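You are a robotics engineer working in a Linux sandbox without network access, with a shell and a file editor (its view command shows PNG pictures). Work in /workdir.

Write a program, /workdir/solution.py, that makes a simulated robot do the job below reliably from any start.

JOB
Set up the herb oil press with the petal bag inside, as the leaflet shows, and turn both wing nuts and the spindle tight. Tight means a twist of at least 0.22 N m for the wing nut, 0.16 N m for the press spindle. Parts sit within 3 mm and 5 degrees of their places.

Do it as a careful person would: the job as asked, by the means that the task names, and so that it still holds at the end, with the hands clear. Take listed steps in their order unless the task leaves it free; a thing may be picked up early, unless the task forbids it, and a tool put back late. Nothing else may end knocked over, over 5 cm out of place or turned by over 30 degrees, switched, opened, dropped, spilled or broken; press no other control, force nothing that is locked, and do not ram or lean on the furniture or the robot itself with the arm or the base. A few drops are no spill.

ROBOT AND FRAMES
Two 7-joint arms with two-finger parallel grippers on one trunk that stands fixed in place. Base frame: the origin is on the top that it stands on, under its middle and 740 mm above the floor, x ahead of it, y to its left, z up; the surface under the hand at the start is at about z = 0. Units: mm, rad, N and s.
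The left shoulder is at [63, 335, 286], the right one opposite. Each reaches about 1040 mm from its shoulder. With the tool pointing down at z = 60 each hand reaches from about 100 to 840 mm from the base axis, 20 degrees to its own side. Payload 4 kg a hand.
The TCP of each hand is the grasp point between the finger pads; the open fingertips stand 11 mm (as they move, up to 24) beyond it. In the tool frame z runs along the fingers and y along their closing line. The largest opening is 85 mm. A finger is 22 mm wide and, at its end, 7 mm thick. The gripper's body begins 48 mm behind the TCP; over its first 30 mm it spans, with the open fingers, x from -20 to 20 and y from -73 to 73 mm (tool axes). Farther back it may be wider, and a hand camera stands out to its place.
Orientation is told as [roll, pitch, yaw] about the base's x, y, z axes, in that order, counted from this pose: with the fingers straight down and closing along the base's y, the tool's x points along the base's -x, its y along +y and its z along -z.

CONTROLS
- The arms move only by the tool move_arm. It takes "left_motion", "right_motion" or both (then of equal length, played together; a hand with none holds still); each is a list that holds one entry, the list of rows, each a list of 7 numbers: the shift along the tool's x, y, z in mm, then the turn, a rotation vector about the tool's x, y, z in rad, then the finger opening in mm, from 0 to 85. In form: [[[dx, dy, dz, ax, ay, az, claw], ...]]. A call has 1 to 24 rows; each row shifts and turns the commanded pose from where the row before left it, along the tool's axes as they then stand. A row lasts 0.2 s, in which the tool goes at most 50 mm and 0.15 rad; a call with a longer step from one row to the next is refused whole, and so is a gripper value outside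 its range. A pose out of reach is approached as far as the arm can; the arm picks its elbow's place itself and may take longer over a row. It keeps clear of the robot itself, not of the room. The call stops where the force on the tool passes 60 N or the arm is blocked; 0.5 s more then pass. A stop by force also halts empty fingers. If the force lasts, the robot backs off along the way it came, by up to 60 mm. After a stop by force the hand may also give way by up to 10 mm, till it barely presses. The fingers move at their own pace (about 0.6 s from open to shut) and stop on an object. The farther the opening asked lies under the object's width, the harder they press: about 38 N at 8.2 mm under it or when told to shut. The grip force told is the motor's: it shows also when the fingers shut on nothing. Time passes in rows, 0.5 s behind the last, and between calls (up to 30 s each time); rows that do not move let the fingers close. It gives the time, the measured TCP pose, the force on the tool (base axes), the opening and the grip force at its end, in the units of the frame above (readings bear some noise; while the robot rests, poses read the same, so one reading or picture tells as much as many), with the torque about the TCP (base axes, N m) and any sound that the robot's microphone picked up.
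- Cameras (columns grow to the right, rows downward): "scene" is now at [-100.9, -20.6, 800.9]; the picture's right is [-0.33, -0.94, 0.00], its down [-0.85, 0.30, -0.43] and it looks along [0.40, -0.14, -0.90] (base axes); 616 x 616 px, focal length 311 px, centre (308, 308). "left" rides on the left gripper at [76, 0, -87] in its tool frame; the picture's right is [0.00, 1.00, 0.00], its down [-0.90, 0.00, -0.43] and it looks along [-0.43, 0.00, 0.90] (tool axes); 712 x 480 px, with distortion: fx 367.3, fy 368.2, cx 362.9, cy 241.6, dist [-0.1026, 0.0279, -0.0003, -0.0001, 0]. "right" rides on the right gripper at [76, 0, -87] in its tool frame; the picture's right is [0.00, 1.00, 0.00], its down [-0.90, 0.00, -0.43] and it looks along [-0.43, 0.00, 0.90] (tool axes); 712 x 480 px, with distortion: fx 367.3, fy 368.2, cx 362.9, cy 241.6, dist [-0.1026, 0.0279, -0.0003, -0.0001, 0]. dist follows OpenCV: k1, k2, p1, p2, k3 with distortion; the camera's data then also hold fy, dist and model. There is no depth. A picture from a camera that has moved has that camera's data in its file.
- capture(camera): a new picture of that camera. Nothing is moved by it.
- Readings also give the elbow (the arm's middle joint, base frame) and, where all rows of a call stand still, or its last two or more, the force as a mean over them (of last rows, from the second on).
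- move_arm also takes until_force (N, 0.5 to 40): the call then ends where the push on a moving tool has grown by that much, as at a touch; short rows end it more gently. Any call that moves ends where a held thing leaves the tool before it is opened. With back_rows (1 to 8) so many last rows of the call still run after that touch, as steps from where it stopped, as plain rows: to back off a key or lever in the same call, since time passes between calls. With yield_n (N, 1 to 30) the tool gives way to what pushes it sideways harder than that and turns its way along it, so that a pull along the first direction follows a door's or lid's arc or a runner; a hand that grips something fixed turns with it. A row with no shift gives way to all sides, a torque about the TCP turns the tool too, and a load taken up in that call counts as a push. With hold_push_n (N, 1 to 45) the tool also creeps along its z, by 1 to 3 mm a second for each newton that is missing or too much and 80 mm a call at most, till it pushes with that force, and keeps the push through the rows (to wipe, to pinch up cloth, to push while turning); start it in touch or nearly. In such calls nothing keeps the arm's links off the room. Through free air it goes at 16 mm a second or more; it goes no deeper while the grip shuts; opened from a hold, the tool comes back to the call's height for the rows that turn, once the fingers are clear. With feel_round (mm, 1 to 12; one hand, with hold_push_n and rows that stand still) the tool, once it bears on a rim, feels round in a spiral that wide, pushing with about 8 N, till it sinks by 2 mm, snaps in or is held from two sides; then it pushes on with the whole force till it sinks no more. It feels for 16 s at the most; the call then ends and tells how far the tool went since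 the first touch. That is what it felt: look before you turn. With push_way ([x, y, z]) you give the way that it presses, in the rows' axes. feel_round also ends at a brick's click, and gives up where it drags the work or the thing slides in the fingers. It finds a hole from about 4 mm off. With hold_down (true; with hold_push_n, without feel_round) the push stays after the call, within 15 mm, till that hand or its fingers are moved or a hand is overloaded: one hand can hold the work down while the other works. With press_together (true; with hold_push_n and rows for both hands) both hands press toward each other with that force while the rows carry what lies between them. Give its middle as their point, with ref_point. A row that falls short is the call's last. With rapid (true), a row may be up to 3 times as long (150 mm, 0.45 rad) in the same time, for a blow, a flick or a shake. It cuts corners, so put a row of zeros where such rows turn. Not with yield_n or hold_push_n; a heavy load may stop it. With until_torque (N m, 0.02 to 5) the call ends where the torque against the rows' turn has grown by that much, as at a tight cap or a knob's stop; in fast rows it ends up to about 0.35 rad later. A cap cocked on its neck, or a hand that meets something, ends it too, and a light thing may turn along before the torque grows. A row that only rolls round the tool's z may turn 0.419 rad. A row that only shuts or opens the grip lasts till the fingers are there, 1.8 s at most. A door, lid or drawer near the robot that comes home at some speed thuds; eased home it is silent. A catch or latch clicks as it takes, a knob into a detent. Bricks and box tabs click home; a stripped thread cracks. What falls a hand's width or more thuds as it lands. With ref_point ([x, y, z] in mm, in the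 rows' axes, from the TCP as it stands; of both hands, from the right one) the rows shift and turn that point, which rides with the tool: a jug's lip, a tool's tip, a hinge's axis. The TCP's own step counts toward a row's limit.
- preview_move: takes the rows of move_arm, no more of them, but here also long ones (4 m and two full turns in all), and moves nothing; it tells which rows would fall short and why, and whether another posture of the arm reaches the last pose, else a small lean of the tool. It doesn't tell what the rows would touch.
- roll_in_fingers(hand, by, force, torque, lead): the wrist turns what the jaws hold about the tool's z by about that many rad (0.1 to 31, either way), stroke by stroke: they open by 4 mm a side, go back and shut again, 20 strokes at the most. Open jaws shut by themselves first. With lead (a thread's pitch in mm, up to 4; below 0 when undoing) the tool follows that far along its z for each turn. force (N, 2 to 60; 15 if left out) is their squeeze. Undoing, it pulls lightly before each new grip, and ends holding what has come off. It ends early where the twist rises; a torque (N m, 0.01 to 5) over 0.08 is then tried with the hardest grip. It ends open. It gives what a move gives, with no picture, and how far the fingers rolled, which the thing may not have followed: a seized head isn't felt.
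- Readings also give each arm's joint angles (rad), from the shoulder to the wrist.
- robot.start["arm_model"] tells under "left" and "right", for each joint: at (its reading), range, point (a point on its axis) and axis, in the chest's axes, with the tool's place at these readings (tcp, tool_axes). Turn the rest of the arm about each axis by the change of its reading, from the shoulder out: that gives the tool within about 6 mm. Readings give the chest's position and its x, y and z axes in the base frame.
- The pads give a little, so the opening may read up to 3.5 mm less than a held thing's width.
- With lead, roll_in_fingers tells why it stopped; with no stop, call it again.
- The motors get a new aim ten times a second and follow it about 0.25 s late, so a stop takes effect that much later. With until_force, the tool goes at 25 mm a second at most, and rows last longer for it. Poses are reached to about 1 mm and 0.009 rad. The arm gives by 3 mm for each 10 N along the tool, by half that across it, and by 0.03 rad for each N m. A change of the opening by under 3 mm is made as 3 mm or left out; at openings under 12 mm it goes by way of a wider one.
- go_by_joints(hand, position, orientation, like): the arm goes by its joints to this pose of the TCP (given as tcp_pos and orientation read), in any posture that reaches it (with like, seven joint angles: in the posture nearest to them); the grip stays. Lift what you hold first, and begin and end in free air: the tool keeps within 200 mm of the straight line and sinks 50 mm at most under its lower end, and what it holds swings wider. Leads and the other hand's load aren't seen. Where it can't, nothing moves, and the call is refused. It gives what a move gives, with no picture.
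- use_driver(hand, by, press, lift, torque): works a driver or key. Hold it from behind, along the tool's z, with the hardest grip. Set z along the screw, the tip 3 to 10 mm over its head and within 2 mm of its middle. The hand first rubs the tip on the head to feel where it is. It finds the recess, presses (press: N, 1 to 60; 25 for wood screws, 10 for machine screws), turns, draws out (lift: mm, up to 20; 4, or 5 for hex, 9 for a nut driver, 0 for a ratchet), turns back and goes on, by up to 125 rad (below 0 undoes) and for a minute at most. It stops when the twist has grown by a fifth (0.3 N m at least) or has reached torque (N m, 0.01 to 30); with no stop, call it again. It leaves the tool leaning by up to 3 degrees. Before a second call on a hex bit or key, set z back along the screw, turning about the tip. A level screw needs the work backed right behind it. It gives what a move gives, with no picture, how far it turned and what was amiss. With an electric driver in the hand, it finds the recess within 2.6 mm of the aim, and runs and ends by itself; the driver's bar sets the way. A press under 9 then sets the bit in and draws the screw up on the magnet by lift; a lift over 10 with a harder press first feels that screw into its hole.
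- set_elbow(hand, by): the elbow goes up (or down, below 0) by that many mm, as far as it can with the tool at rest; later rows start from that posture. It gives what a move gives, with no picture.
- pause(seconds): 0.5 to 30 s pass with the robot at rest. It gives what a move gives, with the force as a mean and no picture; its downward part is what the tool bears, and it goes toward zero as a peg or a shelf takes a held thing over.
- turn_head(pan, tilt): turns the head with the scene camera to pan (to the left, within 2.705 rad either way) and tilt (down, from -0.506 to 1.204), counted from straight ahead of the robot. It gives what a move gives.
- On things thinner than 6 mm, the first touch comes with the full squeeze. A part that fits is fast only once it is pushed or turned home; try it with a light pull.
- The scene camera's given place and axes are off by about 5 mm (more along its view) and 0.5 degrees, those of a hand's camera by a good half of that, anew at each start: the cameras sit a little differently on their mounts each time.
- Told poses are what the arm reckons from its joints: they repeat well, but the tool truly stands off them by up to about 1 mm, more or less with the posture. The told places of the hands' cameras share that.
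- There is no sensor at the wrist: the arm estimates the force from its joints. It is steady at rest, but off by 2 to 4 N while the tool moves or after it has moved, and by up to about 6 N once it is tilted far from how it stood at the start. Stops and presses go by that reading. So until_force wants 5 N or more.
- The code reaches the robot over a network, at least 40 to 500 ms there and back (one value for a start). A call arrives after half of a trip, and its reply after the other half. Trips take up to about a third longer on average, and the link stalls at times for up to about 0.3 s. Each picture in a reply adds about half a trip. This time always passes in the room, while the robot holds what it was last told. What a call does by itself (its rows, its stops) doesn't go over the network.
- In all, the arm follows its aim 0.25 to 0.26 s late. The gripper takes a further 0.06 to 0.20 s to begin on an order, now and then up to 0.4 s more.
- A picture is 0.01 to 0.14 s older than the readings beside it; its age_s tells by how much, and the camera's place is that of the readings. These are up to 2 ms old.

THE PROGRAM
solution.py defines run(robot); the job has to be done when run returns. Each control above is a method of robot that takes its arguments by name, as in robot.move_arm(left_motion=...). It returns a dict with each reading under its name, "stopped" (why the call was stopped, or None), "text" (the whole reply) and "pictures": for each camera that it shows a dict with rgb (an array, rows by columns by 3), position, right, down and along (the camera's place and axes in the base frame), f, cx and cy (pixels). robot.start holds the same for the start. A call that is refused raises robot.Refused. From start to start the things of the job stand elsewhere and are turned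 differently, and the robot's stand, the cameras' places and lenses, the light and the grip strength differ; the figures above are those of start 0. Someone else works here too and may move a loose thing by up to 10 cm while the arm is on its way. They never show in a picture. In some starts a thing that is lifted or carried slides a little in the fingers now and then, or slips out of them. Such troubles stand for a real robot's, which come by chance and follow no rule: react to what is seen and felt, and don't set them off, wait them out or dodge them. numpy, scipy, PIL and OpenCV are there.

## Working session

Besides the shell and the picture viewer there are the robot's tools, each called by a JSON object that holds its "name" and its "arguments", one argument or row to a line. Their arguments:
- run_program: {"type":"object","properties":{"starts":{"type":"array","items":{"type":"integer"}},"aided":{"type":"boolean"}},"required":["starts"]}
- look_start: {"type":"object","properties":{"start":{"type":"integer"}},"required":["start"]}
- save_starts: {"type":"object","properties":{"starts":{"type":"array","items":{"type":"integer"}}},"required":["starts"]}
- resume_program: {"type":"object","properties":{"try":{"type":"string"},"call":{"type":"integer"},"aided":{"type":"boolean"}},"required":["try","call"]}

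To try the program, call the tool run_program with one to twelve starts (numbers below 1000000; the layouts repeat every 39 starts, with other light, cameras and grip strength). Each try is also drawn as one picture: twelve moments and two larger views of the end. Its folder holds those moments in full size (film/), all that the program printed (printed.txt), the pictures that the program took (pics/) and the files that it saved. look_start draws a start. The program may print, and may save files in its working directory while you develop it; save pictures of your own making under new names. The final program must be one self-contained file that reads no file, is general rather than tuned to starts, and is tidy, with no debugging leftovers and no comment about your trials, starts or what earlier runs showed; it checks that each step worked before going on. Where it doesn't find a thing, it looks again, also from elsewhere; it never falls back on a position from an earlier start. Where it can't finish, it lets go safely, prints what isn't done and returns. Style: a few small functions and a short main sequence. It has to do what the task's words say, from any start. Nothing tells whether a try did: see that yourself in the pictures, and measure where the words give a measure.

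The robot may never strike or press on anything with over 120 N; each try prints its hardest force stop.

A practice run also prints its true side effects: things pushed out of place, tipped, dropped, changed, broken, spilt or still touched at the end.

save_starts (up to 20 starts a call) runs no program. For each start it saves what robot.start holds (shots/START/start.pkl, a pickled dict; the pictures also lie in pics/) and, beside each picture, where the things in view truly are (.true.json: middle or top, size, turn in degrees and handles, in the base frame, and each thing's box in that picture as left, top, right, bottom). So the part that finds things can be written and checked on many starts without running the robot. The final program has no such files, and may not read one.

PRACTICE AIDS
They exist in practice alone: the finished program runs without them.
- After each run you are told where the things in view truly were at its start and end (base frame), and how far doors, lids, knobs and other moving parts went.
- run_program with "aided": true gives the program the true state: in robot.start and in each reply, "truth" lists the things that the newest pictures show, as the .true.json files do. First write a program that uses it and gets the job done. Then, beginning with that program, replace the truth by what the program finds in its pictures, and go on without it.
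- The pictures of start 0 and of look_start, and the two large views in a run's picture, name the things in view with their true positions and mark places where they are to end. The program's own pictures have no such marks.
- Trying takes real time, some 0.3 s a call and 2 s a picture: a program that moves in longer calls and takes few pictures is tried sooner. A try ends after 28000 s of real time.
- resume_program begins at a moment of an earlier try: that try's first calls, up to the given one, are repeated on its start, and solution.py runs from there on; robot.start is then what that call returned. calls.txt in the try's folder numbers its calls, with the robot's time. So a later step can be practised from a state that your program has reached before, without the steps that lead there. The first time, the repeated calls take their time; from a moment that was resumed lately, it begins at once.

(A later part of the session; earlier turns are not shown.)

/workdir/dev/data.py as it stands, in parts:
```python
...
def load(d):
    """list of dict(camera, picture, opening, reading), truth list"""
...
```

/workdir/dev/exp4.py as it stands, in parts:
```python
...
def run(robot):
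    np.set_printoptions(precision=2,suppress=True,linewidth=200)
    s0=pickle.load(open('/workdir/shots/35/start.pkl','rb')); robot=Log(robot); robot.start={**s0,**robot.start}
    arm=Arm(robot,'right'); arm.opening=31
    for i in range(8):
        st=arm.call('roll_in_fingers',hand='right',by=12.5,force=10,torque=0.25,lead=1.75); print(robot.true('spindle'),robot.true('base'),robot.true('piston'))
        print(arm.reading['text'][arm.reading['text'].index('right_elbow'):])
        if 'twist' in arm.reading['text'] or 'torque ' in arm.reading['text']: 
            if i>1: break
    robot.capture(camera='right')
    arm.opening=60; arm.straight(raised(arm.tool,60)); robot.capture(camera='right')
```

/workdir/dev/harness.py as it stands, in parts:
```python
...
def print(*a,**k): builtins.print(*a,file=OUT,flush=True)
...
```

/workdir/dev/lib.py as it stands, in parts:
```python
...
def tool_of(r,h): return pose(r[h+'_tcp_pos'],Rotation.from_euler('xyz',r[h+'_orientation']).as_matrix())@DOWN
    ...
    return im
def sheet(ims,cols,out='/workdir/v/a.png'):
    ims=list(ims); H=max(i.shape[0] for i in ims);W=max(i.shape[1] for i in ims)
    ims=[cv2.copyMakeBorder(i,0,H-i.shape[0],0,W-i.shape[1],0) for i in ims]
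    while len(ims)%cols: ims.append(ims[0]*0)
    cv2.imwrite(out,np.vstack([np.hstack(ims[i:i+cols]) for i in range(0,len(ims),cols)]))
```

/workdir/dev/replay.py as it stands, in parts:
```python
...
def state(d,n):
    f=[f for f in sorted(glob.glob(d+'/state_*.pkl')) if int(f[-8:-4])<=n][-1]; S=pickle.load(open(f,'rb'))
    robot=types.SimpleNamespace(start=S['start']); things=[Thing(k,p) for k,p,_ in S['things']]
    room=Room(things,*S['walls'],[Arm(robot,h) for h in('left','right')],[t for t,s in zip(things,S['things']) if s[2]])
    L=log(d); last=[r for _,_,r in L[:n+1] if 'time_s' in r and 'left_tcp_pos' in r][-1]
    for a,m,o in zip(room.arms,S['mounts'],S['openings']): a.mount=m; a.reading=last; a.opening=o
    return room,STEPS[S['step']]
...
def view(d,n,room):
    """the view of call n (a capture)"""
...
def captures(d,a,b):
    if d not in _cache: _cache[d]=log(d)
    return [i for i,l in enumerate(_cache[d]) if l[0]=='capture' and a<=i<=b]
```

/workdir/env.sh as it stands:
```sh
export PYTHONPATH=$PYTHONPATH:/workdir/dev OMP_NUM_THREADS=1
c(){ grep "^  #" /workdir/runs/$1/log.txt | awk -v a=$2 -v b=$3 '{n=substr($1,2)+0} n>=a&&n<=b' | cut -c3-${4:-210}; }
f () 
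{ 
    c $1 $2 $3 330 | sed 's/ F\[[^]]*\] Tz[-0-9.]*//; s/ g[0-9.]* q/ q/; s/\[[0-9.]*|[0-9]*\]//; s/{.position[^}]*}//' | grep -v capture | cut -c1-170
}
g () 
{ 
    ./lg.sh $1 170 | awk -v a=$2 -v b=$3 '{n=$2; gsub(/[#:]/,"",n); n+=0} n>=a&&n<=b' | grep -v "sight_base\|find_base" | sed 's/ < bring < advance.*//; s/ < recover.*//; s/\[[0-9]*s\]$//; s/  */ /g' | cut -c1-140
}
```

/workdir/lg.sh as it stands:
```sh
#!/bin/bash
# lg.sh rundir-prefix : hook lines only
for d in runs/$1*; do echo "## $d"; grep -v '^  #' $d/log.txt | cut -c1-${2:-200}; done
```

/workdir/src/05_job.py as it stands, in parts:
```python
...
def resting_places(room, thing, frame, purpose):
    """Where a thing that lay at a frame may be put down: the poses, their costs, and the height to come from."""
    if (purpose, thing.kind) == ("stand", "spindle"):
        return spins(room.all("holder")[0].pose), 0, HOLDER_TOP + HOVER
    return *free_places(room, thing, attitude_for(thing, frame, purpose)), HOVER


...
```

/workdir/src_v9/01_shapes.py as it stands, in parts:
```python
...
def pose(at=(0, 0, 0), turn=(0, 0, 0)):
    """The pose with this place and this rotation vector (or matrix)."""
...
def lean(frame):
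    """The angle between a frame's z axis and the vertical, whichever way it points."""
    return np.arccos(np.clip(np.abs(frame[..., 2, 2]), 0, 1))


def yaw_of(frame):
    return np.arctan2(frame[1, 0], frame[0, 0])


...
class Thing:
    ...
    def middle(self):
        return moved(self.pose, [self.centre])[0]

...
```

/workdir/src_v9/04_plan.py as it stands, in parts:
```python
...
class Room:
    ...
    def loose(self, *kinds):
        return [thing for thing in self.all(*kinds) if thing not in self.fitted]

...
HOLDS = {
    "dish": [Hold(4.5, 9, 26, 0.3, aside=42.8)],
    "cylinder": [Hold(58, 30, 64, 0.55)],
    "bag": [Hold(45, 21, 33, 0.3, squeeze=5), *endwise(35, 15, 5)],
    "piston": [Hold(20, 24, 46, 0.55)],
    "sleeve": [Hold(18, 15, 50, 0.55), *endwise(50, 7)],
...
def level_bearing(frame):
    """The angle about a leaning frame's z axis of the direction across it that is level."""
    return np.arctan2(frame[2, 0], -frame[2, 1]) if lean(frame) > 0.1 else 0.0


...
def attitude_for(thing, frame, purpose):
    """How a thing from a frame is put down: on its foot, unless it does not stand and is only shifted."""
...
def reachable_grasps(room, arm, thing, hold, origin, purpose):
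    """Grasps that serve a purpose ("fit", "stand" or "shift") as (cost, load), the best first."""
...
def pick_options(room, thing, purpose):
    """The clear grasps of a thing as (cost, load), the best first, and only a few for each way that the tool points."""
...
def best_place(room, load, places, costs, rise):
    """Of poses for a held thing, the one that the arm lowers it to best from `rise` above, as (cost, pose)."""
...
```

```bash
cd /workdir; . ./env.sh; g 033_start52 300 347; f 033_start52 325 347; c 033_start52 339 341 420
```

```text
twist_rises #309 True calls 4 T 0.61 
turn_nut #310 calls 33 
confirm #312 [ 239. -218. 136.] err[ 0.6 0.4 -0.3] t0/0 local [-0.1 0.1 0. ] 
carry_out #312 ==== nut done t=614.7 real=703 
next_move #312 nut stand 26 right w41.5/57.5 tilt 30>60 to [330. 52. 9.] 
inspect #319 nut [ 313. -437. 19.] err[0.8 0.3 0.6] t87/90 moved 2.3 sup 0.87 
next_move #319 nut stand 27 right w41.5/57.5 tilt 27>60 to [330. 52. 9.] 
pick #330 op 41.2 [ 313. -435. 62.] err[-0.1 -0.1 0.2] t90/90 
check_grasp #334 [332. 53. 50.] err[-0.1 0.8 0.7] t0/1 sup 0.88 
lower #338 calls 4 off [-0.2 0.7 0.8] F[ 0.2 -2.8 -2.4] [330. 53. 21.] err[-0.2 0.7 -0. ] t0/1 
next_move #340 nut fit 4 right w18/34 tilt 0>0 to [239. -78. 131.] 
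TROUBLE #341: the right arm did not get through: it fell short @ follow < travel < go < inspect
#326 t658.4 r 1  p[311.2,-458.9,55.4] o[0.017,-0.52,1.445] op57.5/58.0 q[-0.6,0.7,0.4,2.1,-0.8,1.0,-0.1]   
#327 t660.1 r 5 {'until_force': 8} p[311.1,-447.4,33.4] o[0.028,-0.518,1.442] op57.5/58.0 q[-0.6,0.7,0.4,2.2,-0.8,0.9,-0.1]   
#328 t661.0 r 1  p[312.4,-447.6,33.2] o[0.018,-0.52,1.455] op57.5/58.0 q[-0.6,0.7,0.4,2.2,-0.8,0.9,-0.1]   
#329 t662.1 r 1  p[312.7,-448.3,34.2] o[0.012,-0.527,1.457] op31.5/41.2 q[-0.6,0.7,0.4,2.2,-0.8,0.9,-0.0]   
#330 t663.5 r 4  p[311.9,-446.5,78.3] o[0.016,-0.526,1.456] op31.5/41.2 q[-0.5,0.6,0.5,2.1,-0.7,1.0,-0.2]   
#331 t664.7 r set_elbow {'by': 75.51} p[312.4,-447.5,78.5] o[0.016,-0.526,1.456] op/41.2 q[-0.6,0.6,0.4,2.1,-0.7,1.0,-0.2]   
#332 t667.4 r 10  p[327.1,-354.1,141.5] o[0.483,-0.176,1.824] op31.5/41.2 q[0.2,0.5,0.4,1.9,-0.1,1.2,-1.0]   
#333 t671.6 r 18  p[318.3,61.1,61.3] o[-0.002,1.035,2.595] op31.5/41.2 q[1.8,1.1,0.4,1.5,0.6,1.1,-2.4]   
#335 t672.9 r 1  p[315.4,59.9,61.7] o[0.005,1.047,2.599] op31.5/41.2 q[1.8,1.1,0.4,1.5,0.6,1.1,-2.4]   
#336 t675.0 r 7 {'until_force': 6} p[317.0,59.8,35.0] o[0.0,1.035,2.595] op31.5/41.2 q[1.8,1.2,0.4,1.5,0.6,1.1,-2.4]   
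#337 t675.8 r 1  p[315.8,60.6,35.7] o[-0.009,1.042,2.597] op31.5/41.2 q[1.8,1.2,0.4,1.5,0.6,1.1,-2.4]   
#338 t677.3 r 7 {'until_force': 6} p[316.1,61.1,32.4] o[0.005,1.045,2.6] op31.5/41.2 q[1.8,1.2,0.4,1.5,0.6,1.1,-2.4] stopped in row 4 (right hand): the force on the tool 
#339 t678.4 r 1  p[316.2,61.0,32.4] o[0.005,1.045,2.6] op51.5/52.1 q[1.8,1.2,0.4,1.5,0.6,1.1,-2.4]   
#340 t679.7 r 3  p[282.8,80.9,55.5] o[0.004,1.044,2.599] op51.5/52.1 q[1.8,1.1,0.3,1.5,0.6,1.2,-2.5]   
#341 t682.8 r 17  p[283.3,80.0,99.1] o[0.012,1.04,2.608] op85.0/85.2 q[1.8,1.0,0.3,1.5,0.6,1.3,-2.4]   
#342 t684.6 l 1  p[463.9,333.2,449.7] o[-0.002,0.002,-3.133] op75.9/76.0 q[-0.1,0.2,-0.1,1.1,0.0,1.8,-0.0]   
#343 t685.6 l 1  p[463.9,333.1,449.7] o[-0.002,0.002,-3.133] op75.9/76.0 q[-0.1,0.2,-0.1,1.1,0.0,1.8,-0.0]   
#344 t686.4 r 1  p[283.2,80.7,98.8] o[0.012,1.04,2.608] op85.0/85.2 q[1.8,1.0,0.3,1.5,0.6,1.3,-2.4]   
#345 t687.3 r 3  p[283.2,80.7,98.8] o[0.012,1.04,2.608] op85.0/85.2 q[1.8,1.0,0.3,1.5,0.6,1.3,-2.4]   
#346 t688.6 r 12  p[283.2,80.7,98.8] o[0.012,1.04,2.608] op85.0/85.2 q[1.8,1.0,0.3,1.5,0.6,1.3,-2.4]   
#347 t689.6 l 1  p[463.9,333.2,449.7] o[-0.002,0.002,-3.133] op84.0/84.0 q[-0.1,0.2,-0.1,1.1,0.0,1.8,-0.0]   
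#339 t678.4 r 1  p[316.2,61.0,32.4] o[0.005,1.045,2.6] F[0.3,-3.2,-2.6] Tz0.33 op51.5/52.1 g0.0 q[1.8,1.2,0.4,1.5,0.6,1.1,-2.4]   [1.2|770]
#340 t679.7 r 3  p[282.8,80.9,55.5] o[0.004,1.044,2.599] F[0.0,-1.5,-0.8] Tz0.09 op51.5/52.1 g0.1 q[1.8,1.1,0.3,1.5,0.6,1.2,-2.5]   [1.2|772]
#341 t682.8 r 17  p[283.3,80.0,99.1] o[0.012,1.04,2.608] F[-0.9,-0.2,-1.9] Tz-0.07 op85.0/85.2 g0.0 q[1.8,1.0,0.3,1.5,0.6,1.3,-2.4]   [2.5|776]
```

```bash
cd /workdir; . ./env.sh; g 033_start48 300 425; ls runs/033_start48 | head -50 | tr '\n' ' '
```

```text
twist_rises #318 True calls 6 T 0.51 
turn_nut #319 calls 35 
confirm #321 [240. -19. 136.] err[ 1.9 -1.1 -0.4] t0/0 local [0.8 0.1 0. ] 
carry_out #321 ==== nut done t=662.2 real=728 
next_move #321 nut stand 22 right w41.5/57.5 tilt 45>45 to [360. -48. 0.] 
inspect #326 nut [ 297. -263. 18.] err[ 1. 0.5 -0.1] t91/90 moved 2.3 sup 0.83 
next_move #326 nut stand 24 right w41.5/57.5 tilt 38>52 to [360. -48. 0.] 
pick #335 op 41.5 [ 297. -263. 62.] err[ 0.5 -0.1 -0.4] t90/90 
TROUBLE #338: the right arm did not get through: stopped in row 14 (right hand): the held thing left the tool; the commanded pose is now the
look_again #386 spi[ 350 -146 24] nut[363 -82 14] 
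next_move #386 nut shift 34 right w18/34 tilt 18>36 to [363. 2. 27.] 
inspect #392 nut [364. -83. 12.] err[ 0.9 0.2 -0.4] t179/180 moved 2.6 sup 0.82 
next_move #392 spindle shift 29 right w45/61 tilt 3>3 to [ 499. -321. 5.] 
next_move #392 spindle shift 29 right w45/61 tilt 3>3 to [ 499. -321. 5.] 
inspect #397 spindle [ 350. -150. 25.] err[ 0.7 -0. -0.5] t75/75 moved 4.1 sup 0.61 
pick #406 op 45.0 [ 349. -151. 70.] err[-0.3 -0.5 -0.3] t75/75 
check_grasp #416 [ 481. -349. 48.] err[ 0.9 -1.7 -0.4] t72/72 sup 0.59 SLID [-1. -0. -0.5] [ 0. -0. 0.] 
lower #420 calls 4 off [ 1.1 0.7 -4.2] F[-0.2 0.7 0. ] [ 481. -347. 14.] err[ 1. -0.3 -2.4] t72/75 
TROUBLE #422: the nut cannot be grasped @ next_move
calls.txt film film.png log.pkl log.txt pics printed.txt solution.py state_0047.pkl state_0072.pkl state_0096.pkl state_0121.pkl state_0126.pkl state_0154.pkl state_0182.pkl state_0206.pkl state_0233.pkl state_0258.pkl state_0280.pkl state_0321.pkl state_0386.pkl state_0392.pkl state_0422.pkl state_0466.pkl state_0511.pkl state_0556.pkl state_0607.pkl state_0652.pkl 
```

View /workdir/runs/033_start52/film.png

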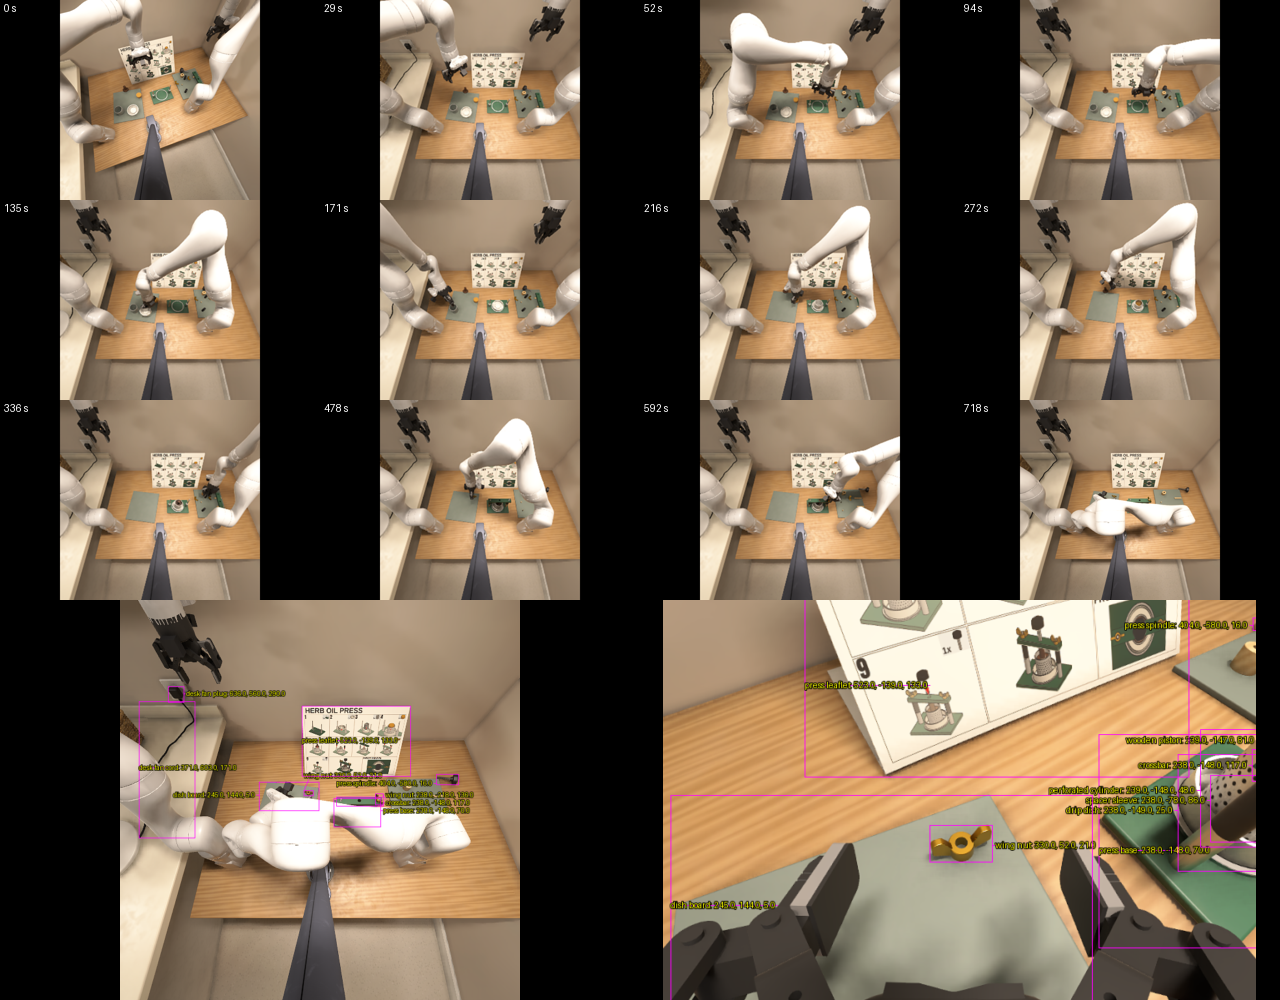

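```bash
cd /workdir; cat src/01_shapes.py | sed -n 1,282p
```

```text
"""Sets up the herb oil press as its leaflet shows, then turns both wing nuts and the spindle tight.

Every thing is a small solid model.  The models are fitted to the cameras' pictures, and grasps and
paths are planned among them.  Units are mm, rad, N and N m; a pose is a 4 x 4 matrix in the base frame.
"""
from collections import Counter
from contextlib import suppress
from dataclasses import dataclass, field, replace
from functools import cached_property
from itertools import product

import cv2
import numpy as np
from scipy import ndimage
from scipy.optimize import least_squares
from scipy.spatial.transform import Rotation

X, Y, Z = np.eye(3)


class Trouble(Exception):
    """A step did not go as planned."""


# ---------------------------------------------------------------- poses

def pose(at=(0, 0, 0), turn=(0, 0, 0)):
    """The pose with this place and this rotation vector (or matrix)."""
    result = np.eye(4)
    turn = np.asarray(turn, float)
    result[:3, :3] = turn if turn.ndim == 2 else cv2.Rodrigues(turn)[0]
    result[:3, 3] = at
    return result


def moved(frame, points):
    """Points of a frame (or of many frames) in the axes that the frame is given in."""
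    return np.asarray(points) @ np.swapaxes(frame[..., :3, :3], -1, -2) + frame[..., None, :3, 3]


def rotation(frame):
    return Rotation.from_matrix(frame[..., :3, :3]).as_rotvec()


def unit(vectors):
    return vectors / (np.linalg.norm(vectors, axis=-1, keepdims=True) + 1e-12)


def apart(a, b):
    return float(np.linalg.norm(a[:3, 3] - b[:3, 3]))


def lean(frame):
    """The angle between a frame's z axis and the vertical, whichever way it points."""
    return np.arccos(np.clip(np.abs(frame[..., 2, 2]), 0, 1))


def yaw_of(frame):
    return np.arctan2(frame[1, 0], frame[0, 0])


def raised(frame, by):
    return pose(by * Z) @ frame


inverse = np.linalg.inv


# ---------------------------------------------------------------- solid models

class Prism:
    """A convex outline, or a circle with a bore, drawn out along z."""

    def __init__(self, low, high, radius=0, bore=0, outline=None, frame=None, colour=None):
        self.low, self.high, self.radius, self.bore, self.colour = low, high, radius, bore, colour
        self.frame = pose() if frame is None else frame
        self.round = outline is None
        self.outline = polygon(radius, 28) if self.round else np.array(outline, float)
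        sides = unit(np.roll(self.outline, -1, axis=0) - self.outline)
        self.normals = np.c_[sides[:, 1], -sides[:, 0]]
        self.offsets = (self.normals * self.outline).sum(1)
        self.corners = moved(self.frame, [(*xy, z) for z in (low, high) for xy in self.outline])

    def distance(self, points):
        local = (points - self.frame[:3, 3]) @ self.frame[:3, :3]
        if self.round:
            reach = np.hypot(local[..., 0], local[..., 1])
            side = np.maximum(reach - self.radius, self.bore - reach) if self.bore else reach - self.radius
        else:
            side = (local[..., :2] @ self.normals.T - self.offsets).max(-1)
        end = np.maximum(self.low - local[..., 2], local[..., 2] - self.high)
        return np.where((side > 0) & (end > 0), np.hypot(side, end), np.maximum(side, end))

    def hides(self, points, eyes, skin=0.25):
        """Whether the lines from points to eyes pass through the solid."""
        start = (points - self.frame[:3, 3]) @ self.frame[:3, :3]
        way = (eyes - points) @ self.frame[:3, :3] + 1e-6
        low, high = ((z - start[..., 2]) / way[..., 2] for z in (self.low + skin, self.high - skin))
        enter, leave = np.maximum(np.minimum(low, high), 0), np.minimum(np.maximum(low, high), 1)
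        if not self.round:
            rates = way[..., :2] @ self.normals.T
            crossings = (self.offsets - skin - start[..., :2] @ self.normals.T) / rates
            return (np.maximum(enter, np.where(rates < 0, crossings, 0).max(-1))
                    < np.minimum(leave, np.where(rates > 0, crossings, 1).min(-1)))
        speed = way[..., 0] ** 2 + way[..., 1] ** 2
        nearest = -(start[..., 0] * way[..., 0] + start[..., 1] * way[..., 1]) / speed
        miss = start[..., 0] ** 2 + start[..., 1] ** 2 - nearest ** 2 * speed
        wall, bore = (np.sqrt(np.maximum(radius ** 2 - miss, 0) / speed)
                      for radius in (self.radius - skin, self.bore and self.bore + skin))
        enter, leave = np.maximum(enter - nearest, -wall), np.minimum(leave - nearest, wall)
        return (enter < leave) & ((enter < -bore) | (leave > bore))

    @cached_property
    def creases(self):
        """The sharp edges, cut into short pieces."""
        counts = {radius: int(np.clip(2 * radius, 10, 64)) for radius in (self.radius, self.bore) if radius}
        loops = [polygon(radius / np.cos(np.pi / count), count) for radius, count in counts.items()]
        lines = [((*a, z), (*b, z)) for loop in loops or [self.outline] for z in (self.low, self.high)
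                 for a, b in zip(loop, np.roll(loop, -1, axis=0))]
        if not self.round:
            lines += [((*xy, self.low), (*xy, self.high)) for xy in self.outline]
        return np.vstack([pieces(*ends) for ends in lines]) if not self.round else np.array(lines)

    def edges(self, eyes):
        """For each eye, the two ends of each piece of the sharp edges and of the round side's outline."""
        lines = np.broadcast_to(self.creases, (len(eyes), *self.creases.shape))
        if self.round:
            local = (eyes - self.frame[:3, 3]) @ self.frame[:3, :3]
            spread = np.arccos(np.minimum(self.radius / np.hypot(local[:, 0], local[:, 1]), 1))
            angles = np.arctan2(local[:, 1], local[:, 0]) + np.array([spread, -spread])
            feet = self.radius * np.stack([np.cos(angles), np.sin(angles), 0 * angles], -1)
            lines = np.concatenate([lines, *(feet[:, :, None, None] + pieces(self.low * Z, self.high * Z))], 1)
        return lines @ self.frame[:3, :3].T + self.frame[:3, 3]


class Cushion(Prism):
    """A disc whose edges are so rounded that only its outline shows; `power` runs from 2, an egg, up to a sharp disc."""

    def __init__(self, radius, height, power, colour):
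        super().__init__(0.12 * height, 0.88 * height, 0.8 * radius, colour=colour)
        self.half, self.power, self.centre = np.array([radius, height / 2]), power, height / 2 * Z
        self.corners = self.farthest(np.array([(*way, rise) for rise in (-99, -3, -1, -0.3, 0, 0.3, 1, 3, 99) for way in polygon(1, 20)]))
        self.creases = self.corners[:, None]

    def farthest(self, ways):
        """The points of the surface that lie farthest in these directions."""
        pulls = self.half * np.stack([np.linalg.norm(ways[..., :2], axis=-1), np.abs(ways[..., 2])], -1)
        shares = pulls / np.linalg.norm(pulls, self.power / (self.power - 1), -1, keepdims=True)
        reach = self.half * shares ** (1 / (self.power - 1))
        return self.centre + np.concatenate([unit(ways[..., :2]) * reach[..., :1], np.sign(ways[..., 2:]) * reach[..., 1:]], -1)

    def distance(self, points):
        spans = np.stack([np.linalg.norm(points[..., :2], axis=-1), points[..., 2] - self.half[1]], -1)
        return np.linalg.norm(spans, axis=-1) * (1 - 1 / (np.linalg.norm(spans / self.half, self.power, -1) + 1e-9)) + 0.5

    def edges(self, eyes):
        sights = eyes - self.centre
        side = unit(np.cross(sights, Z + 1e-3 * X))
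        ways = polygon(1, 36) @ np.stack([side, np.cross(unit(sights), side)], 1)
        loop = self.farthest(ways + (self.half.mean() * sights / (sights ** 2).sum(1, keepdims=True))[:, None])
        loop = np.stack([loop, (loop + np.roll(loop, -1, 1)) / 2], 2).reshape(len(eyes), -1, 3)
        return np.stack([loop, np.roll(loop, -1, 1)], 2)


def pieces(a, b):
    points = np.linspace(a, b, int(np.clip(np.linalg.norm(np.subtract(a, b)) / 3.5, 1, 24)) + 1)
    return np.stack([points[:-1], points[1:]], 1)


def polygon(radius, count):
    angles = np.arange(count) * 2 * np.pi / count
    return radius * np.c_[np.cos(angles), np.sin(angles)]


def block(length, width, low, high, x=0, y=0, colour=None):
    outline = np.array([(-1, -1), (1, -1), (1, 1), (-1, 1)]) * (length / 2, width / 2)
    return Prism(low, high, outline=outline + (x, y), colour=colour)


def rod(radius, low, high, x=0, y=0, bore=0, colour=None):
    return Prism(low, high, radius, bore, frame=pose((x, y, 0)), colour=colour)


def upright(outline, thickness, yaw=0.0, colour=None):
    """An outline in the x-z plane, drawn out along y."""
    return Prism(-thickness / 2, thickness / 2, outline=outline, colour=colour,
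                 frame=pose(turn=yaw * Z) @ pose(turn=np.pi / 2 * X))


POST_X, POST_TOP, SHOULDER_TOP, BOARD_TOP, HOLDER_TOP = 70, 140, 61, 9, 28
HOLDER = pose((85, 40, BOARD_TOP))
WING = [(7, 1.3), (20.6, 9.2), (20.6, 20.6), (17.8, 22.4), (13.6, 22.4), (7, 11.2)]
SHAPES = {
    "base": [block(179.8, 119.6, 0, 10.3, colour="green"), rod(50.7, 10.3, 16, bore=45.9),
             *(rod(radius, low, high, x) for x in (-POST_X, POST_X)
               for radius, low, high in ((9, 10.3, SHOULDER_TOP), (3.95, SHOULDER_TOP, 137), (3, 137, POST_TOP)))],
    "dish": [rod(45, 0, 26, bore=42, colour="white"), rod(42, 0, 3.5, colour="white"), rod(23, 3.5, 10, colour="white")],
    "cylinder": [rod(28.9, 0, 63.8, bore=25.9, colour="dark")],
    "bag": [Cushion(23, 36.4, 4.2, "yellow")],
    "piston": [rod(22.5, 0, 2.5), rod(25, 2.5, 10, colour="brown"), rod(10, 10, 46, colour="brown")],
    "sleeve": [rod(8.9, 0, 49.7, bore=4.2, colour="dark")],
    "crossbar": [block(171.9, 29.8, 0, 13.9, colour="green"), rod(6.4, 0, 13.9),
                 *(rod(4.6, 0, 13.9, x) for x in (-POST_X, POST_X))],
    "nut": [rod(8.7, 0, 11.6, bore=3.9, colour="yellow"), *(upright(WING, 4.6, yaw, "yellow") for yaw in (0, np.pi))],
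    "spindle": [rod(5.4, 0, 56), rod(10, 56, 65.5, colour="dark"), rod(21.9, 65.5, 81, colour="dark")],
    "board": [block(270, 240, 0, BOARD_TOP, colour="board")],
    "holder": [rod(16, 0, HOLDER_TOP, bore=6.8)],
    "pegs": [*(rod(3.5, BOARD_TOP, 23, x, 75) for x in (-75, 0)),
             *(block(10, 60, BOARD_TOP, 17, x, -80) for x in (-40, 40))],
    "column": [rod(55, 0, 330)],
    "idle arm": [rod(75, 250, 770, 45), block(400, 110, 640, 830, 200), rod(85, 430, 830, 410)],
    "leaflet": [upright([(-96.5, 0), (96.5, 0), (0, 265)], 420)],
}


class Thing:
    """A solid model at a pose."""

    def __init__(self, kind, frame, prisms=None):
        self.kind, self.pose, self.prisms = kind, frame, prisms or SHAPES[kind]
        self.corners = np.vstack([prism.corners for prism in self.prisms])
        self.centre = (self.corners.min(0) + self.corners.max(0)) / 2
        self.radius = np.linalg.norm(self.corners - self.centre, axis=1).max()

    def at(self, frame):
        return Thing(self.kind, frame, self.prisms)

    def skin(self):
        """Points along the sharp edges."""
        return np.vstack([moved(prism.frame, prism.creases[::3, 0]) for prism in self.prisms])

    @property
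    def middle(self):
        return moved(self.pose, [self.centre])[0]

    def hides(self, points, eye):
        """Whether the thing stands between points and an eye."""
        rays, aim = unit(points - eye), self.middle - eye
        hidden = (rays @ aim) ** 2 > aim @ aim - self.radius ** 2
        if hidden.any():
            local, eye = moved(inverse(self.pose), points[hidden]), moved(inverse(self.pose), [eye])
            hidden[hidden] = np.any([prism.hides(local, eye) for prism in self.prisms], 0)
        return hidden

    def distance(self, points, within=40.0):
        """How far points are from the solid (negative inside); exact only up to `within`."""
        local = (points - self.pose[:3, 3]) @ self.pose[:3, :3]
        result = np.full(local.shape[:-1], within)
        for prism in self.prisms:
            near = ((local > prism.corners.min(0) - within) & (local < prism.corners.max(0) + within)).all(-1)
            if near.any():
                result[near] = np.minimum(result[near], prism.distance(local[near]))
        return result


def distance(things, points, within=40.0):
    result = np.full(np.shape(points)[:-1], within)
    for thing in things:
        result = np.minimum(result, thing.distance(points, within))
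    return result


def fingertip(opening):
    """How far the fingertips stand beyond the TCP; the fingers swing on links 57 mm long."""
    return np.sqrt(57.0 ** 2 - (opening / 2 - 5.3) ** 2) - 32.6


def hand_spheres(opening):
    """The hand as rows of x, y, z and radius in the tool frame; the finger pads are bare points."""
    tip, y = fingertip(opening), opening / 2
    finger = [(x, y + out, tip - back, 0) for x in np.linspace(-11, 11, 7) for out in (0, 6.5)
              for back in (0, 4, 8, 13, 19, 25, 31, 37) if abs(x) == 11 or back == 0 or out == 0 and x == 0]
    finger += [(x, y + 9, tip - back, 3.5) for x in (-4, 4) for back in (10, 16, 22, 28, 34, 40)]
    finger += [(x, y + out, tip - back, 7) for x in (-9, 0, 9) for out, back in ((7, 45), (16, 49), (25, 52))]
    knuckle = np.array([56 + 0.08 * opening, -62 - 0.27 * opening])
    finger += [(x, *(share * knuckle + (1 - share) * np.array([y + 25, tip - 52])), 9)
               for x in (-7, 7) for share in (0.33, 0.67, 1)]
    body = [(x, side, -64, 16) for x in (-6, 6) for side in (-18, 0, 18)] + [(0, side, -85, 22) for side in (-22, 22)]
    body += [(0, 0, z, 44) for z in range(-120, -330, -35)]
    body += [(-42, side, z, 16) for side in (-8, 8) for z in (-93, -109)]
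    body += [(79, 0, -98, 22), (52, 0, -113, 12)] + [(60, side, -152, 24) for side in (-28, 0, 28)]
    return np.array(finger + [(x, -side, z, r) for x, side, z, r in finger] + body)
```

```bash
cd /workdir; . ./env.sh; cat dev/replay.py | head -40; cat > /tmp/e1.py <<'E'
import pickle,numpy as np,glob
L=pickle.load(open('/workdir/runs/033_start52/log.pkl','rb'))
print(type(L),len(L)); e=L[341]; print(type(e), [type(x) for x in e] if isinstance(e,(list,tuple)) else e.keys())
E
python3 /tmp/e1.py
```

```text
"""dev: pictures and room states of a hooked run"""
import sys,pickle,types,glob; sys.path.insert(0,'/workdir/dev')
from lib import *
def state(d,n):
    f=[f for f in sorted(glob.glob(d+'/state_*.pkl')) if int(f[-8:-4])<=n][-1]; S=pickle.load(open(f,'rb'))
    robot=types.SimpleNamespace(start=S['start']); things=[Thing(k,p) for k,p,_ in S['things']]
    room=Room(things,*S['walls'],[Arm(robot,h) for h in('left','right')],[t for t,s in zip(things,S['things']) if s[2]])
    L=log(d); last=[r for _,_,r in L[:n+1] if 'time_s' in r and 'left_tcp_pos' in r][-1]
    for a,m,o in zip(room.arms,S['mounts'],S['openings']): a.mount=m; a.reading=last; a.opening=o
    return room,STEPS[S['step']]
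_cache={}
def view(d,n,room):
    """the view of call n (a capture)"""
    if d not in _cache: _cache[d]=log(d)
    L=_cache[d]; caps=[i for i,l in enumerate(L) if l[0]=='capture']; assert n in caps,[c for c in caps if abs(c-n)<9]
    files=[f for f in sorted(glob.glob(d+'/pics/*.png'),key=lambda f:int(f.split('/')[-1].split('_')[0])) if '/000_' not in f]
    cam=L[n][1]['camera']; p=dict(L[n][2]['pictures'][cam]); p['rgb']=cv2.imread(files[caps.index(n)])[...,::-1].copy()
    if cam=='scene': return View(p)
    r=[r for _,_,r in L[:n] if 'left_tcp_pos' in r][-1]; a=[a for a in room.arms if a.name==cam][0]
    v=View(p,a.mount,hand_model(tool_of(r,cam),r[cam+'_opening'])); v.truth=L[n][2].get('truth'); v.tool=tool_of(r,cam); return v
def captures(d,a,b):
    if d not in _cache: _cache[d]=log(d)
    return [i for i,l in enumerate(_cache[d]) if l[0]=='capture' and a<=i<=b]
<class 'tuple'> 3Traceback (most recent call last):
  File "/tmp/e1.py", line 3, in <module>
    print(type(L),len(L)); e=L[341]; print(type(e), [type(x) for x in e] if isinstance(e,(list,tuple)) else e.keys())
                             ~^^^^^
IndexError: tuple index out of range
```

```bash
cd /workdir; . ./env.sh; cat > /tmp/e1.py <<'E'
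from replay import *
L=log('/workdir/runs/033_start52')
for n in (333,340,341,345,346):
    r=L[n][2]; print(n,L[n][0],r.get('right_elbow'),r.get('right_joint angles'),r['text'][:260].replace('\n',' | '))
# extremes of the elbow toward the middle over all runs
import os
rows=[]
for d in sorted(glob.glob('/workdir/runs/0[23]*')):
    if not os.path.exists(d+'/log.pkl'): continue
    try: L=log(d)
    except Exception as e: continue
    for h,s in (('left',1),('right',-1)):
        E=np.array([r[h+'_elbow'] for _,_,r in L if h+'_elbow' in r]); 
        if not len(E): continue
        dist=np.hypot(E[:,0]+60,E[:,1]); i=dist.argmin(); rows.append((dist[i],d[-12:],h,E[i]))
for r in sorted(rows,key=lambda r:r[0])[:10]: print(round(r[0]),r[1:])
E
python3 /tmp/e1.py
```

```text
333 move_arm [-6.8, 41.1, 473.2] [1.766, 1.105, 0.436, 1.546, 0.578, 1.131, -2.414] time_s: 671.6 | left_tcp_pos: [463.8, 332.1, 449.5] | left_orientation: [-0.002, 0.002, -3.133] | left_force: [0.9, -2.1, -1.4] | left_torque: [0.18, -0.09, 0.05] | left_opening: 67.9 | left_grasp_force: 0.2 | left_joint angles: [-0.052, 0.23, -0.065, 1.136, 0.016, 1.773, -
340 move_arm [-11.7, 45.0, 464.0] [1.775, 1.129, 0.346, 1.457, 0.588, 1.248, -2.459] time_s: 679.7 | left_tcp_pos: [463.8, 332.2, 449.5] | left_orientation: [-0.002, 0.002, -3.133] | left_force: [0.9, -2.2, -1.2] | left_torque: [0.19, -0.08, 0.04] | left_opening: 67.9 | left_grasp_force: 0.0 | left_joint angles: [-0.052, 0.232, -0.065, 1.136, 0.016, 1.773, 
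341 move_arm [-2.9, 28.2, 497.9] [1.763, 1.037, 0.326, 1.478, 0.618, 1.302, -2.424] time_s: 682.8 | left_tcp_pos: [463.8, 332.1, 449.5] | left_orientation: [-0.002, 0.002, -3.133] | left_force: [0.8, -2.2, -1.3] | left_torque: [0.19, -0.1, 0.05] | left_opening: 67.9 | left_grasp_force: 0.0 | left_joint angles: [-0.052, 0.232, -0.065, 1.136, 0.016, 1.773, -
345 move_arm [-3.9, 27.9, 496.9] [1.763, 1.038, 0.328, 1.475, 0.616, 1.304, -2.423] time_s: 687.3 | left_tcp_pos: [463.9, 333.2, 449.7] | left_orientation: [-0.002, 0.002, -3.133] | left_force: [0.8, -1.3, -1.0] | left_torque: [0.07, -0.1, 0.03] | left_opening: 76.0 | left_grasp_force: 0.1 | left_joint angles: [-0.054, 0.232, -0.063, 1.136, 0.016, 1.773, -
346 move_arm [-3.9, 27.9, 496.9] [1.763, 1.038, 0.328, 1.475, 0.616, 1.304, -2.423] time_s: 688.6 | left_tcp_pos: [463.9, 333.1, 449.7] | left_orientation: [-0.002, 0.002, -3.133] | left_force: [0.8, -1.2, -1.0] | left_torque: [0.06, -0.11, 0.03] | left_opening: 76.0 | left_grasp_force: 0.1 | left_joint angles: [-0.054, 0.232, -0.063, 1.136, 0.016, 1.773, 
24 ('s/022_start4', 'right', array([-37. ,  -6.2, 536.8]))
26 ('s/021_start4', 'right', array([-34. ,   4.8, 523. ]))
43 ('/033_start60', 'right', array([-22.9, -22.1, 561.1]))
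43 ('/030_start72', 'left', array([-36. ,  36.1, 571.1]))
47 ('/032_start40', 'right', array([-38., -41., 576.]))
48 ('/030_start69', 'left', array([-38.9,  43. , 578. ]))
50 ('/032_start86', 'left', array([-31.9,  41.1, 578. ]))
54 ('s/021_start1', 'right', array([-30.8, -46. , 583. ]))
56 ('/032_start98', 'left', array([-25.1,  44.1, 582.9]))
57 ('s/021_start1', 'left', array([-30.1,  49. , 586.1]))
```

```bash
cd /workdir; . ./env.sh; cat > /tmp/e1.py <<'E'
from replay import *
import os
L=log('/workdir/runs/033_start52')
for n in (333,340,341,345,346):
    r=L[n][2]; T=tool_of(r,'right'); print(n,(T[:3,3]-309.5*T[:3,2]).round(),r['left_elbow'],r['text'][-330:].replace('\n',' | ') if n==341 else '')
rows=[]
for d in sorted(glob.glob('/workdir/runs/0[23]*')):
    if not os.path.exists(d+'/log.pkl'): continue
    try: L=log(d)
    except Exception as e: continue
    for h,s in (('left',1),('right',-1)):
        R=[r for _,_,r in L if h+'_elbow' in r]
        if not R: continue
        T=np.array([tool_of(r,h) for r in R]); W=T[:,:3,3]-309.5*T[:,:3,2]
        dist=np.hypot(W[:,0]-63,W[:,1]+s*335); i=dist.argmin(); rows.append((dist[i],d[-12:],h,W[i].round()))
for r in sorted(rows,key=lambda r:r[0])[:10]: print(round(r[0]),r[1:])
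E
python3 /tmp/e1.py
```

```text
333 [ 91. 199. 219.] [156.0, 339.9, 694.9] 
340 [ 54. 220. 211.] [156.0, 339.9, 694.9] 
341 [ 55. 219. 256.] [156.0, 339.9, 694.9]  497.9] | right hand out of reach, approached as far as the arm can: row 2 (row 2: the arm would meet the other arm; short by 15.0 mm and 0.0 rad) | right joints allow a turn about the tool's z of: [0.0, 0.0] | chest position: [-0.1, 0.1, 285.7] | chest axes: [[1.0, 0.0, 0.0], [0.0, 1.0, 0.0], [0.0, 0.0, 1.0]] | head pan, tilt: [0.0, 1.1]
345 [ 55. 220. 255.] [155.9, 341.1, 694.8] 
346 [ 55. 220. 255.] [155.9, 341.1, 694.8] 
115 ('/033_start52', 'right', array([ 54., 220., 211.]))
117 ('/032_start41', 'right', array([ 54., 218., 213.]))
136 ('s/021_start1', 'left', array([ 186., -278.,  389.]))
155 ('/030_start72', 'right', array([ 24., 185., 207.]))
156 ('/033_start60', 'right', array([ 97., 183., 308.]))
166 ('/033_start55', 'left', array([ 191., -230.,  413.]))
176 ('/021_start35', 'right', array([173., 198., 406.]))
186 ('/032_start44', 'right', array([191., 200., 371.]))
186 ('/022_start22', 'left', array([  60., -149.,  386.]))
192 ('/030_start50', 'right', array([173., 177., 393.]))
```

```bash
cd /workdir; . ./env.sh; f 033_start48 327 339; cat > /tmp/e2.py <<'E'
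from replay import *
d='/workdir/runs/033_start48'
room,step=state(d,422)
for t in room.things: print(t.kind,t.middle.round(),round(yaw_of(t.pose),2),t.pose[2,2].round(2),end='; ')
print(room.back,room.left,room.right)
caps=captures(d,326,392); print(caps)
ims=[view(d,n,room) for n in (caps[0],caps[1],caps[-2],caps[-1])]
import cv2
fs=sorted(glob.glob(d+'/pics/*.png'),key=lambda f:int(f.split('/')[-1].split('_')[0])); fs=[f for f in fs if '/000_' not in f]
allc=captures(d,0,10000)
I=[cv2.imread(fs[allc.index(n)]) for n in (caps[0],caps[1],caps[-2],caps[-1])]
I=[cv2.resize(i,(712,480)) for i in I]
cv2.imwrite('/workdir/v/a.png',np.vstack([np.hstack(I[:2]),np.hstack(I[2:])]))
E
python3 /tmp/e2.py
```

```text
#327 t677.5 r set_elbow {'by': 75.58} p[303.6,-257.5,67.8] o[0.045,-0.344,-2.754] op/85.2 q[0.7,0.6,0.4,2.2,-0.2,0.8,0.3]   
#328 t680.7 r 12  p[280.1,-238.3,93.4] o[0.047,-0.621,-1.473] op57.5/57.4 q[1.2,0.6,0.3,2.2,0.4,0.8,0.4]   
#329 t682.3 r 4  p[282.5,-226.5,69.4] o[0.0,-0.668,-1.196] op57.5/57.4 q[1.3,0.7,0.3,2.3,0.6,0.7,0.4]   
#331 t683.9 r 1  p[286.7,-236.6,53.1] o[0.0,-0.667,-1.196] op57.5/57.4 q[1.3,0.7,0.3,2.3,0.6,0.6,0.4]   
#332 t685.9 r 6 {'until_force': 8} p[292.2,-251.6,33.9] o[-0.009,-0.664,-1.19] op57.5/57.4 q[1.2,0.8,0.3,2.3,0.7,0.5,0.3]   
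#333 t686.9 r 1  p[293.1,-251.3,33.2] o[-0.009,-0.664,-1.19] op57.5/57.4 q[1.2,0.8,0.3,2.3,0.7,0.5,0.3]   
#334 t688.4 r 1  p[292.8,-251.0,33.8] o[-0.007,-0.664,-1.19] op31.5/41.5 q[1.2,0.8,0.3,2.3,0.7,0.5,0.3]   
#335 t690.0 r 4  p[292.1,-251.6,77.9] o[-0.007,-0.662,-1.19] op31.5/41.5 q[1.2,0.6,0.3,2.3,0.6,0.7,0.4]   
#336 t694.4 r 18  p[357.2,-117.6,148.8] o[0.814,0.183,-3.121] op31.5/40.3 q[1.5,0.9,0.8,1.6,0.1,1.3,-0.9]   
#337 t696.6 r set_elbow {'by': 139.59} p[357.1,-117.7,149.2] o[0.812,0.181,-3.127] op/40.3 q[1.2,0.8,0.2,1.6,0.4,1.4,-1.2]   
#338 t700.2 r 14  p[360.1,-31.8,52.5] o[-0.003,0.923,1.571] op31.5/31.3 q[1.3,1.2,0.6,1.1,-0.0,1.6,-2.4] stopped in row 14 (right hand): the held thing left the tool; the
#339 t701.4 l 1  p[457.6,333.2,448.6] o[0.003,0.0,3.138] op37.4/37.5 q[-0.2,0.2,-0.2,1.2,0.0,1.8,-0.0]   
base [239.  52.  70.] -1.57 1.0; board [ 273. -229.    4.] 0.06 1.0; board [276. 345.   4.] 0.02 1.0; leaflet [533.  51. 132.] 0.01 1.0; column [  0.   0. 165.] 0.0 1.0; column [ 57. 334. 165.] 0.0 1.0; column [  61. -335.  165.] 0.0 1.0; pegs [ 257. -246.   16.] 0.06 1.0; holder [ 355. -184.   23.] 0.06 1.0; crossbar [240.  52. 118.] 1.57 1.0; dish [240.  51.  25.] 1.57 1.0; piston [240.  54.  81.] 1.57 1.0; bag [240.  52.  40.] 1.51 1.0; nut [239. -19. 136.] 2.14 1.0; cylinder [240.  52.  48.] 1.57 1.0; spindle [ 481. -347.   14.] 0.52 0.31; sleeve [239. -20.  86.] 1.57 1.0; sleeve [240. 121.  86.] 1.57 1.0; nut [364. -83.  12.] 2.05 -1.0; 640.0 640.0 -538.0
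[326, 330, 349, 351, 354, 356, 358, 362, 365, 370, 378, 382, 386, 388, 392]
```

View /workdir/v/a.png

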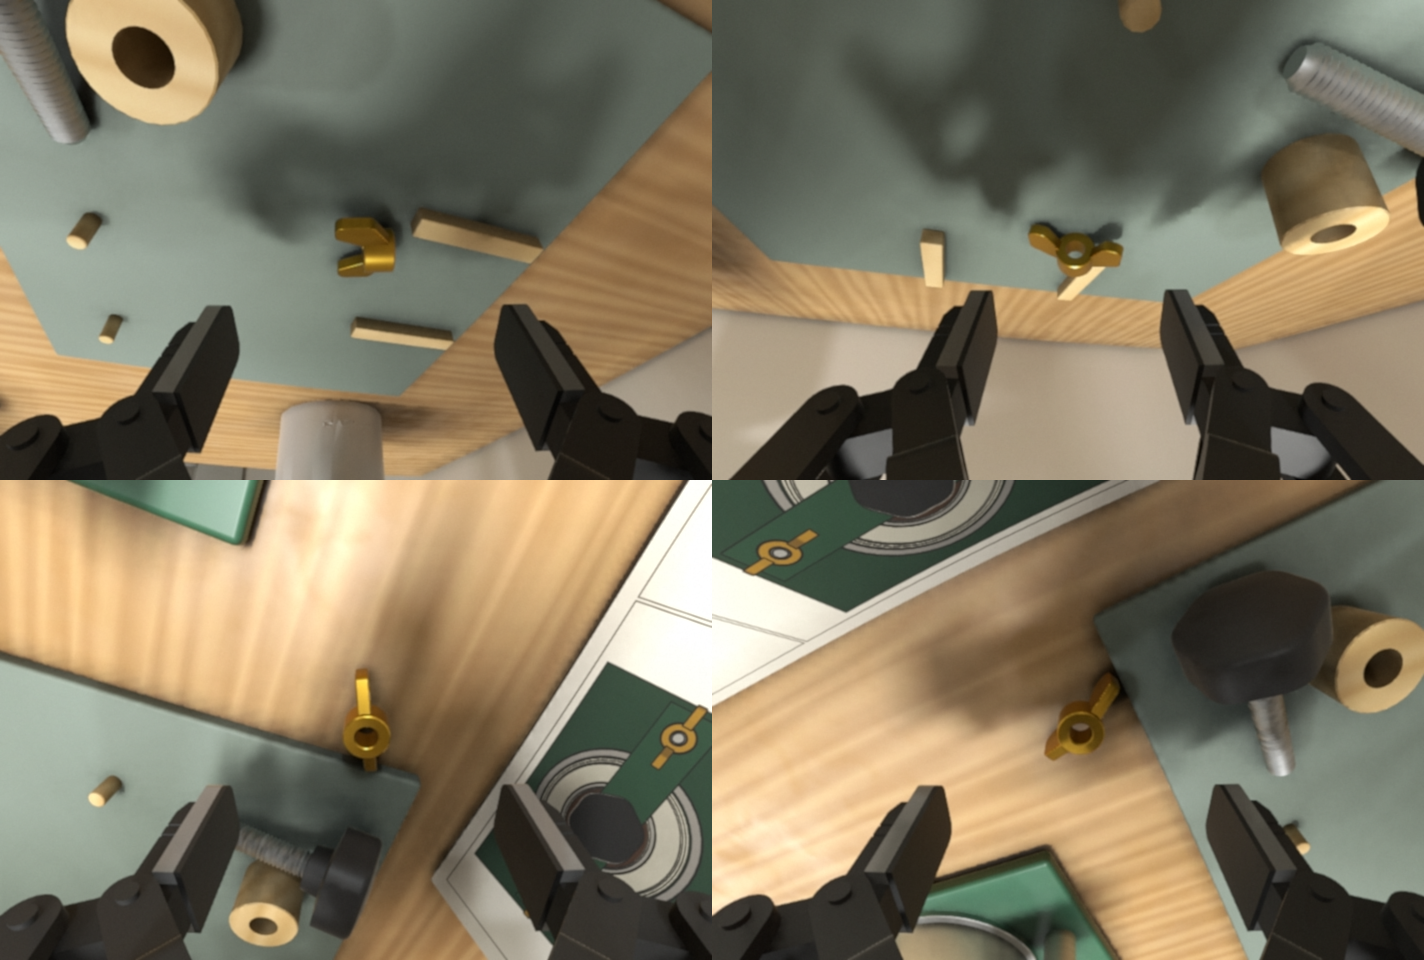

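```bash
cd /workdir; . ./env.sh; cat > /tmp/e3.py <<'E'
from replay import *
d='/workdir/runs/033_start48'
for n in (386,422):
    room,step=state(d,n)
    nut=room.loose('nut')[0]; print(n,nut.pose.round(2))
    for arm in room.arms:
        for h in HOLDS['nut']:
            R=reachable_grasps(room,arm,nut,h,nut.pose,'shift'); print(arm.name,h.width,len(R),round(R[0][0],1) if R else '',end=' | ')
    O=pick_options(room,nut,'shift'); print('\noptions',len(O),[(round(c,1),l.arm.name,l.hold.width,round(np.degrees(lean(l.origin@l.grasp)))) for c,l in O[:6]])
    print('level',level_bearing(nut.pose)); print(attitude_for(nut,nut.pose,'shift').round(2))
    P=resting_places(room,nut,nut.pose,'shift')
    for c,l in O[:3]: print(best_place(room,l,*P)[0], np.degrees(lean(P[0][0]@l.grasp)).round(), (P[0][0]@l.grasp)[2,:3].round(2))
E
python3 /tmp/e3.py
```

```text
386 [[ -0.46   0.88  -0.09 364.2 ]
 [  0.87   0.47   0.18 -83.56]
 [  0.2    0.    -0.98  24.71]
 [  0.     0.     0.     1.  ]]
left 18 61 4.4 | left 41.5 0  | left 18 0  | left 18 0  | right 18 228 3.2 | right 41.5 0  | right 18 0  | right 18 0  | 
options 161 [(np.float64(3.2), 'right', 18, 18), (np.float64(3.3), 'right', 18, 18), (np.float64(3.3), 'right', 18, 11), (np.float64(3.4), 'right', 18, 11), (np.float64(3.4), 'right', 18, 11), (np.float64(3.5), 'right', 18, 3)]
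level 1.584471716920889
[[-0.01  1.    0.  ]
 [ 0.4   0.01  0.92]
 [ 0.92  0.01 -0.4 ]]
12.92825517924009 36.0 [ 0.59  0.01 -0.81]
12.93296573432683 36.0 [ 0.59  0.01 -0.81]
inf 44.0 [ 0.69  0.01 -0.72]
422 [[ -0.46   0.89  -0.01 363.98]
 [  0.89   0.46   0.   -82.86]
 [  0.01  -0.01  -1.    22.82]
 [  0.     0.     0.     1.  ]]
left 18 65 7.5 | left 41.5 0  | left 18 0  | left 18 0  | right 18 253 6.3 | right 41.5 0  | right 18 0  | right 18 0  | 
options 146 [(np.float64(6.3), 'right', 18, 8), (np.float64(6.5), 'right', 18, 15), (np.float64(6.8), 'right', 18, 7), (np.float64(6.8), 'right', 18, 15), (np.float64(6.8), 'right', 18, 7), (np.float64(6.9), 'right', 18, 23)]
level 0.0
[[ 1.    0.    0.  ]
 [ 0.   -0.57  0.82]
 [ 0.   -0.82 -0.57]]
inf 55.0 [-0.07  0.82 -0.57]
inf 56.0 [-0.15  0.82 -0.55]
inf 55.0 [ 0.07  0.82 -0.57]
```

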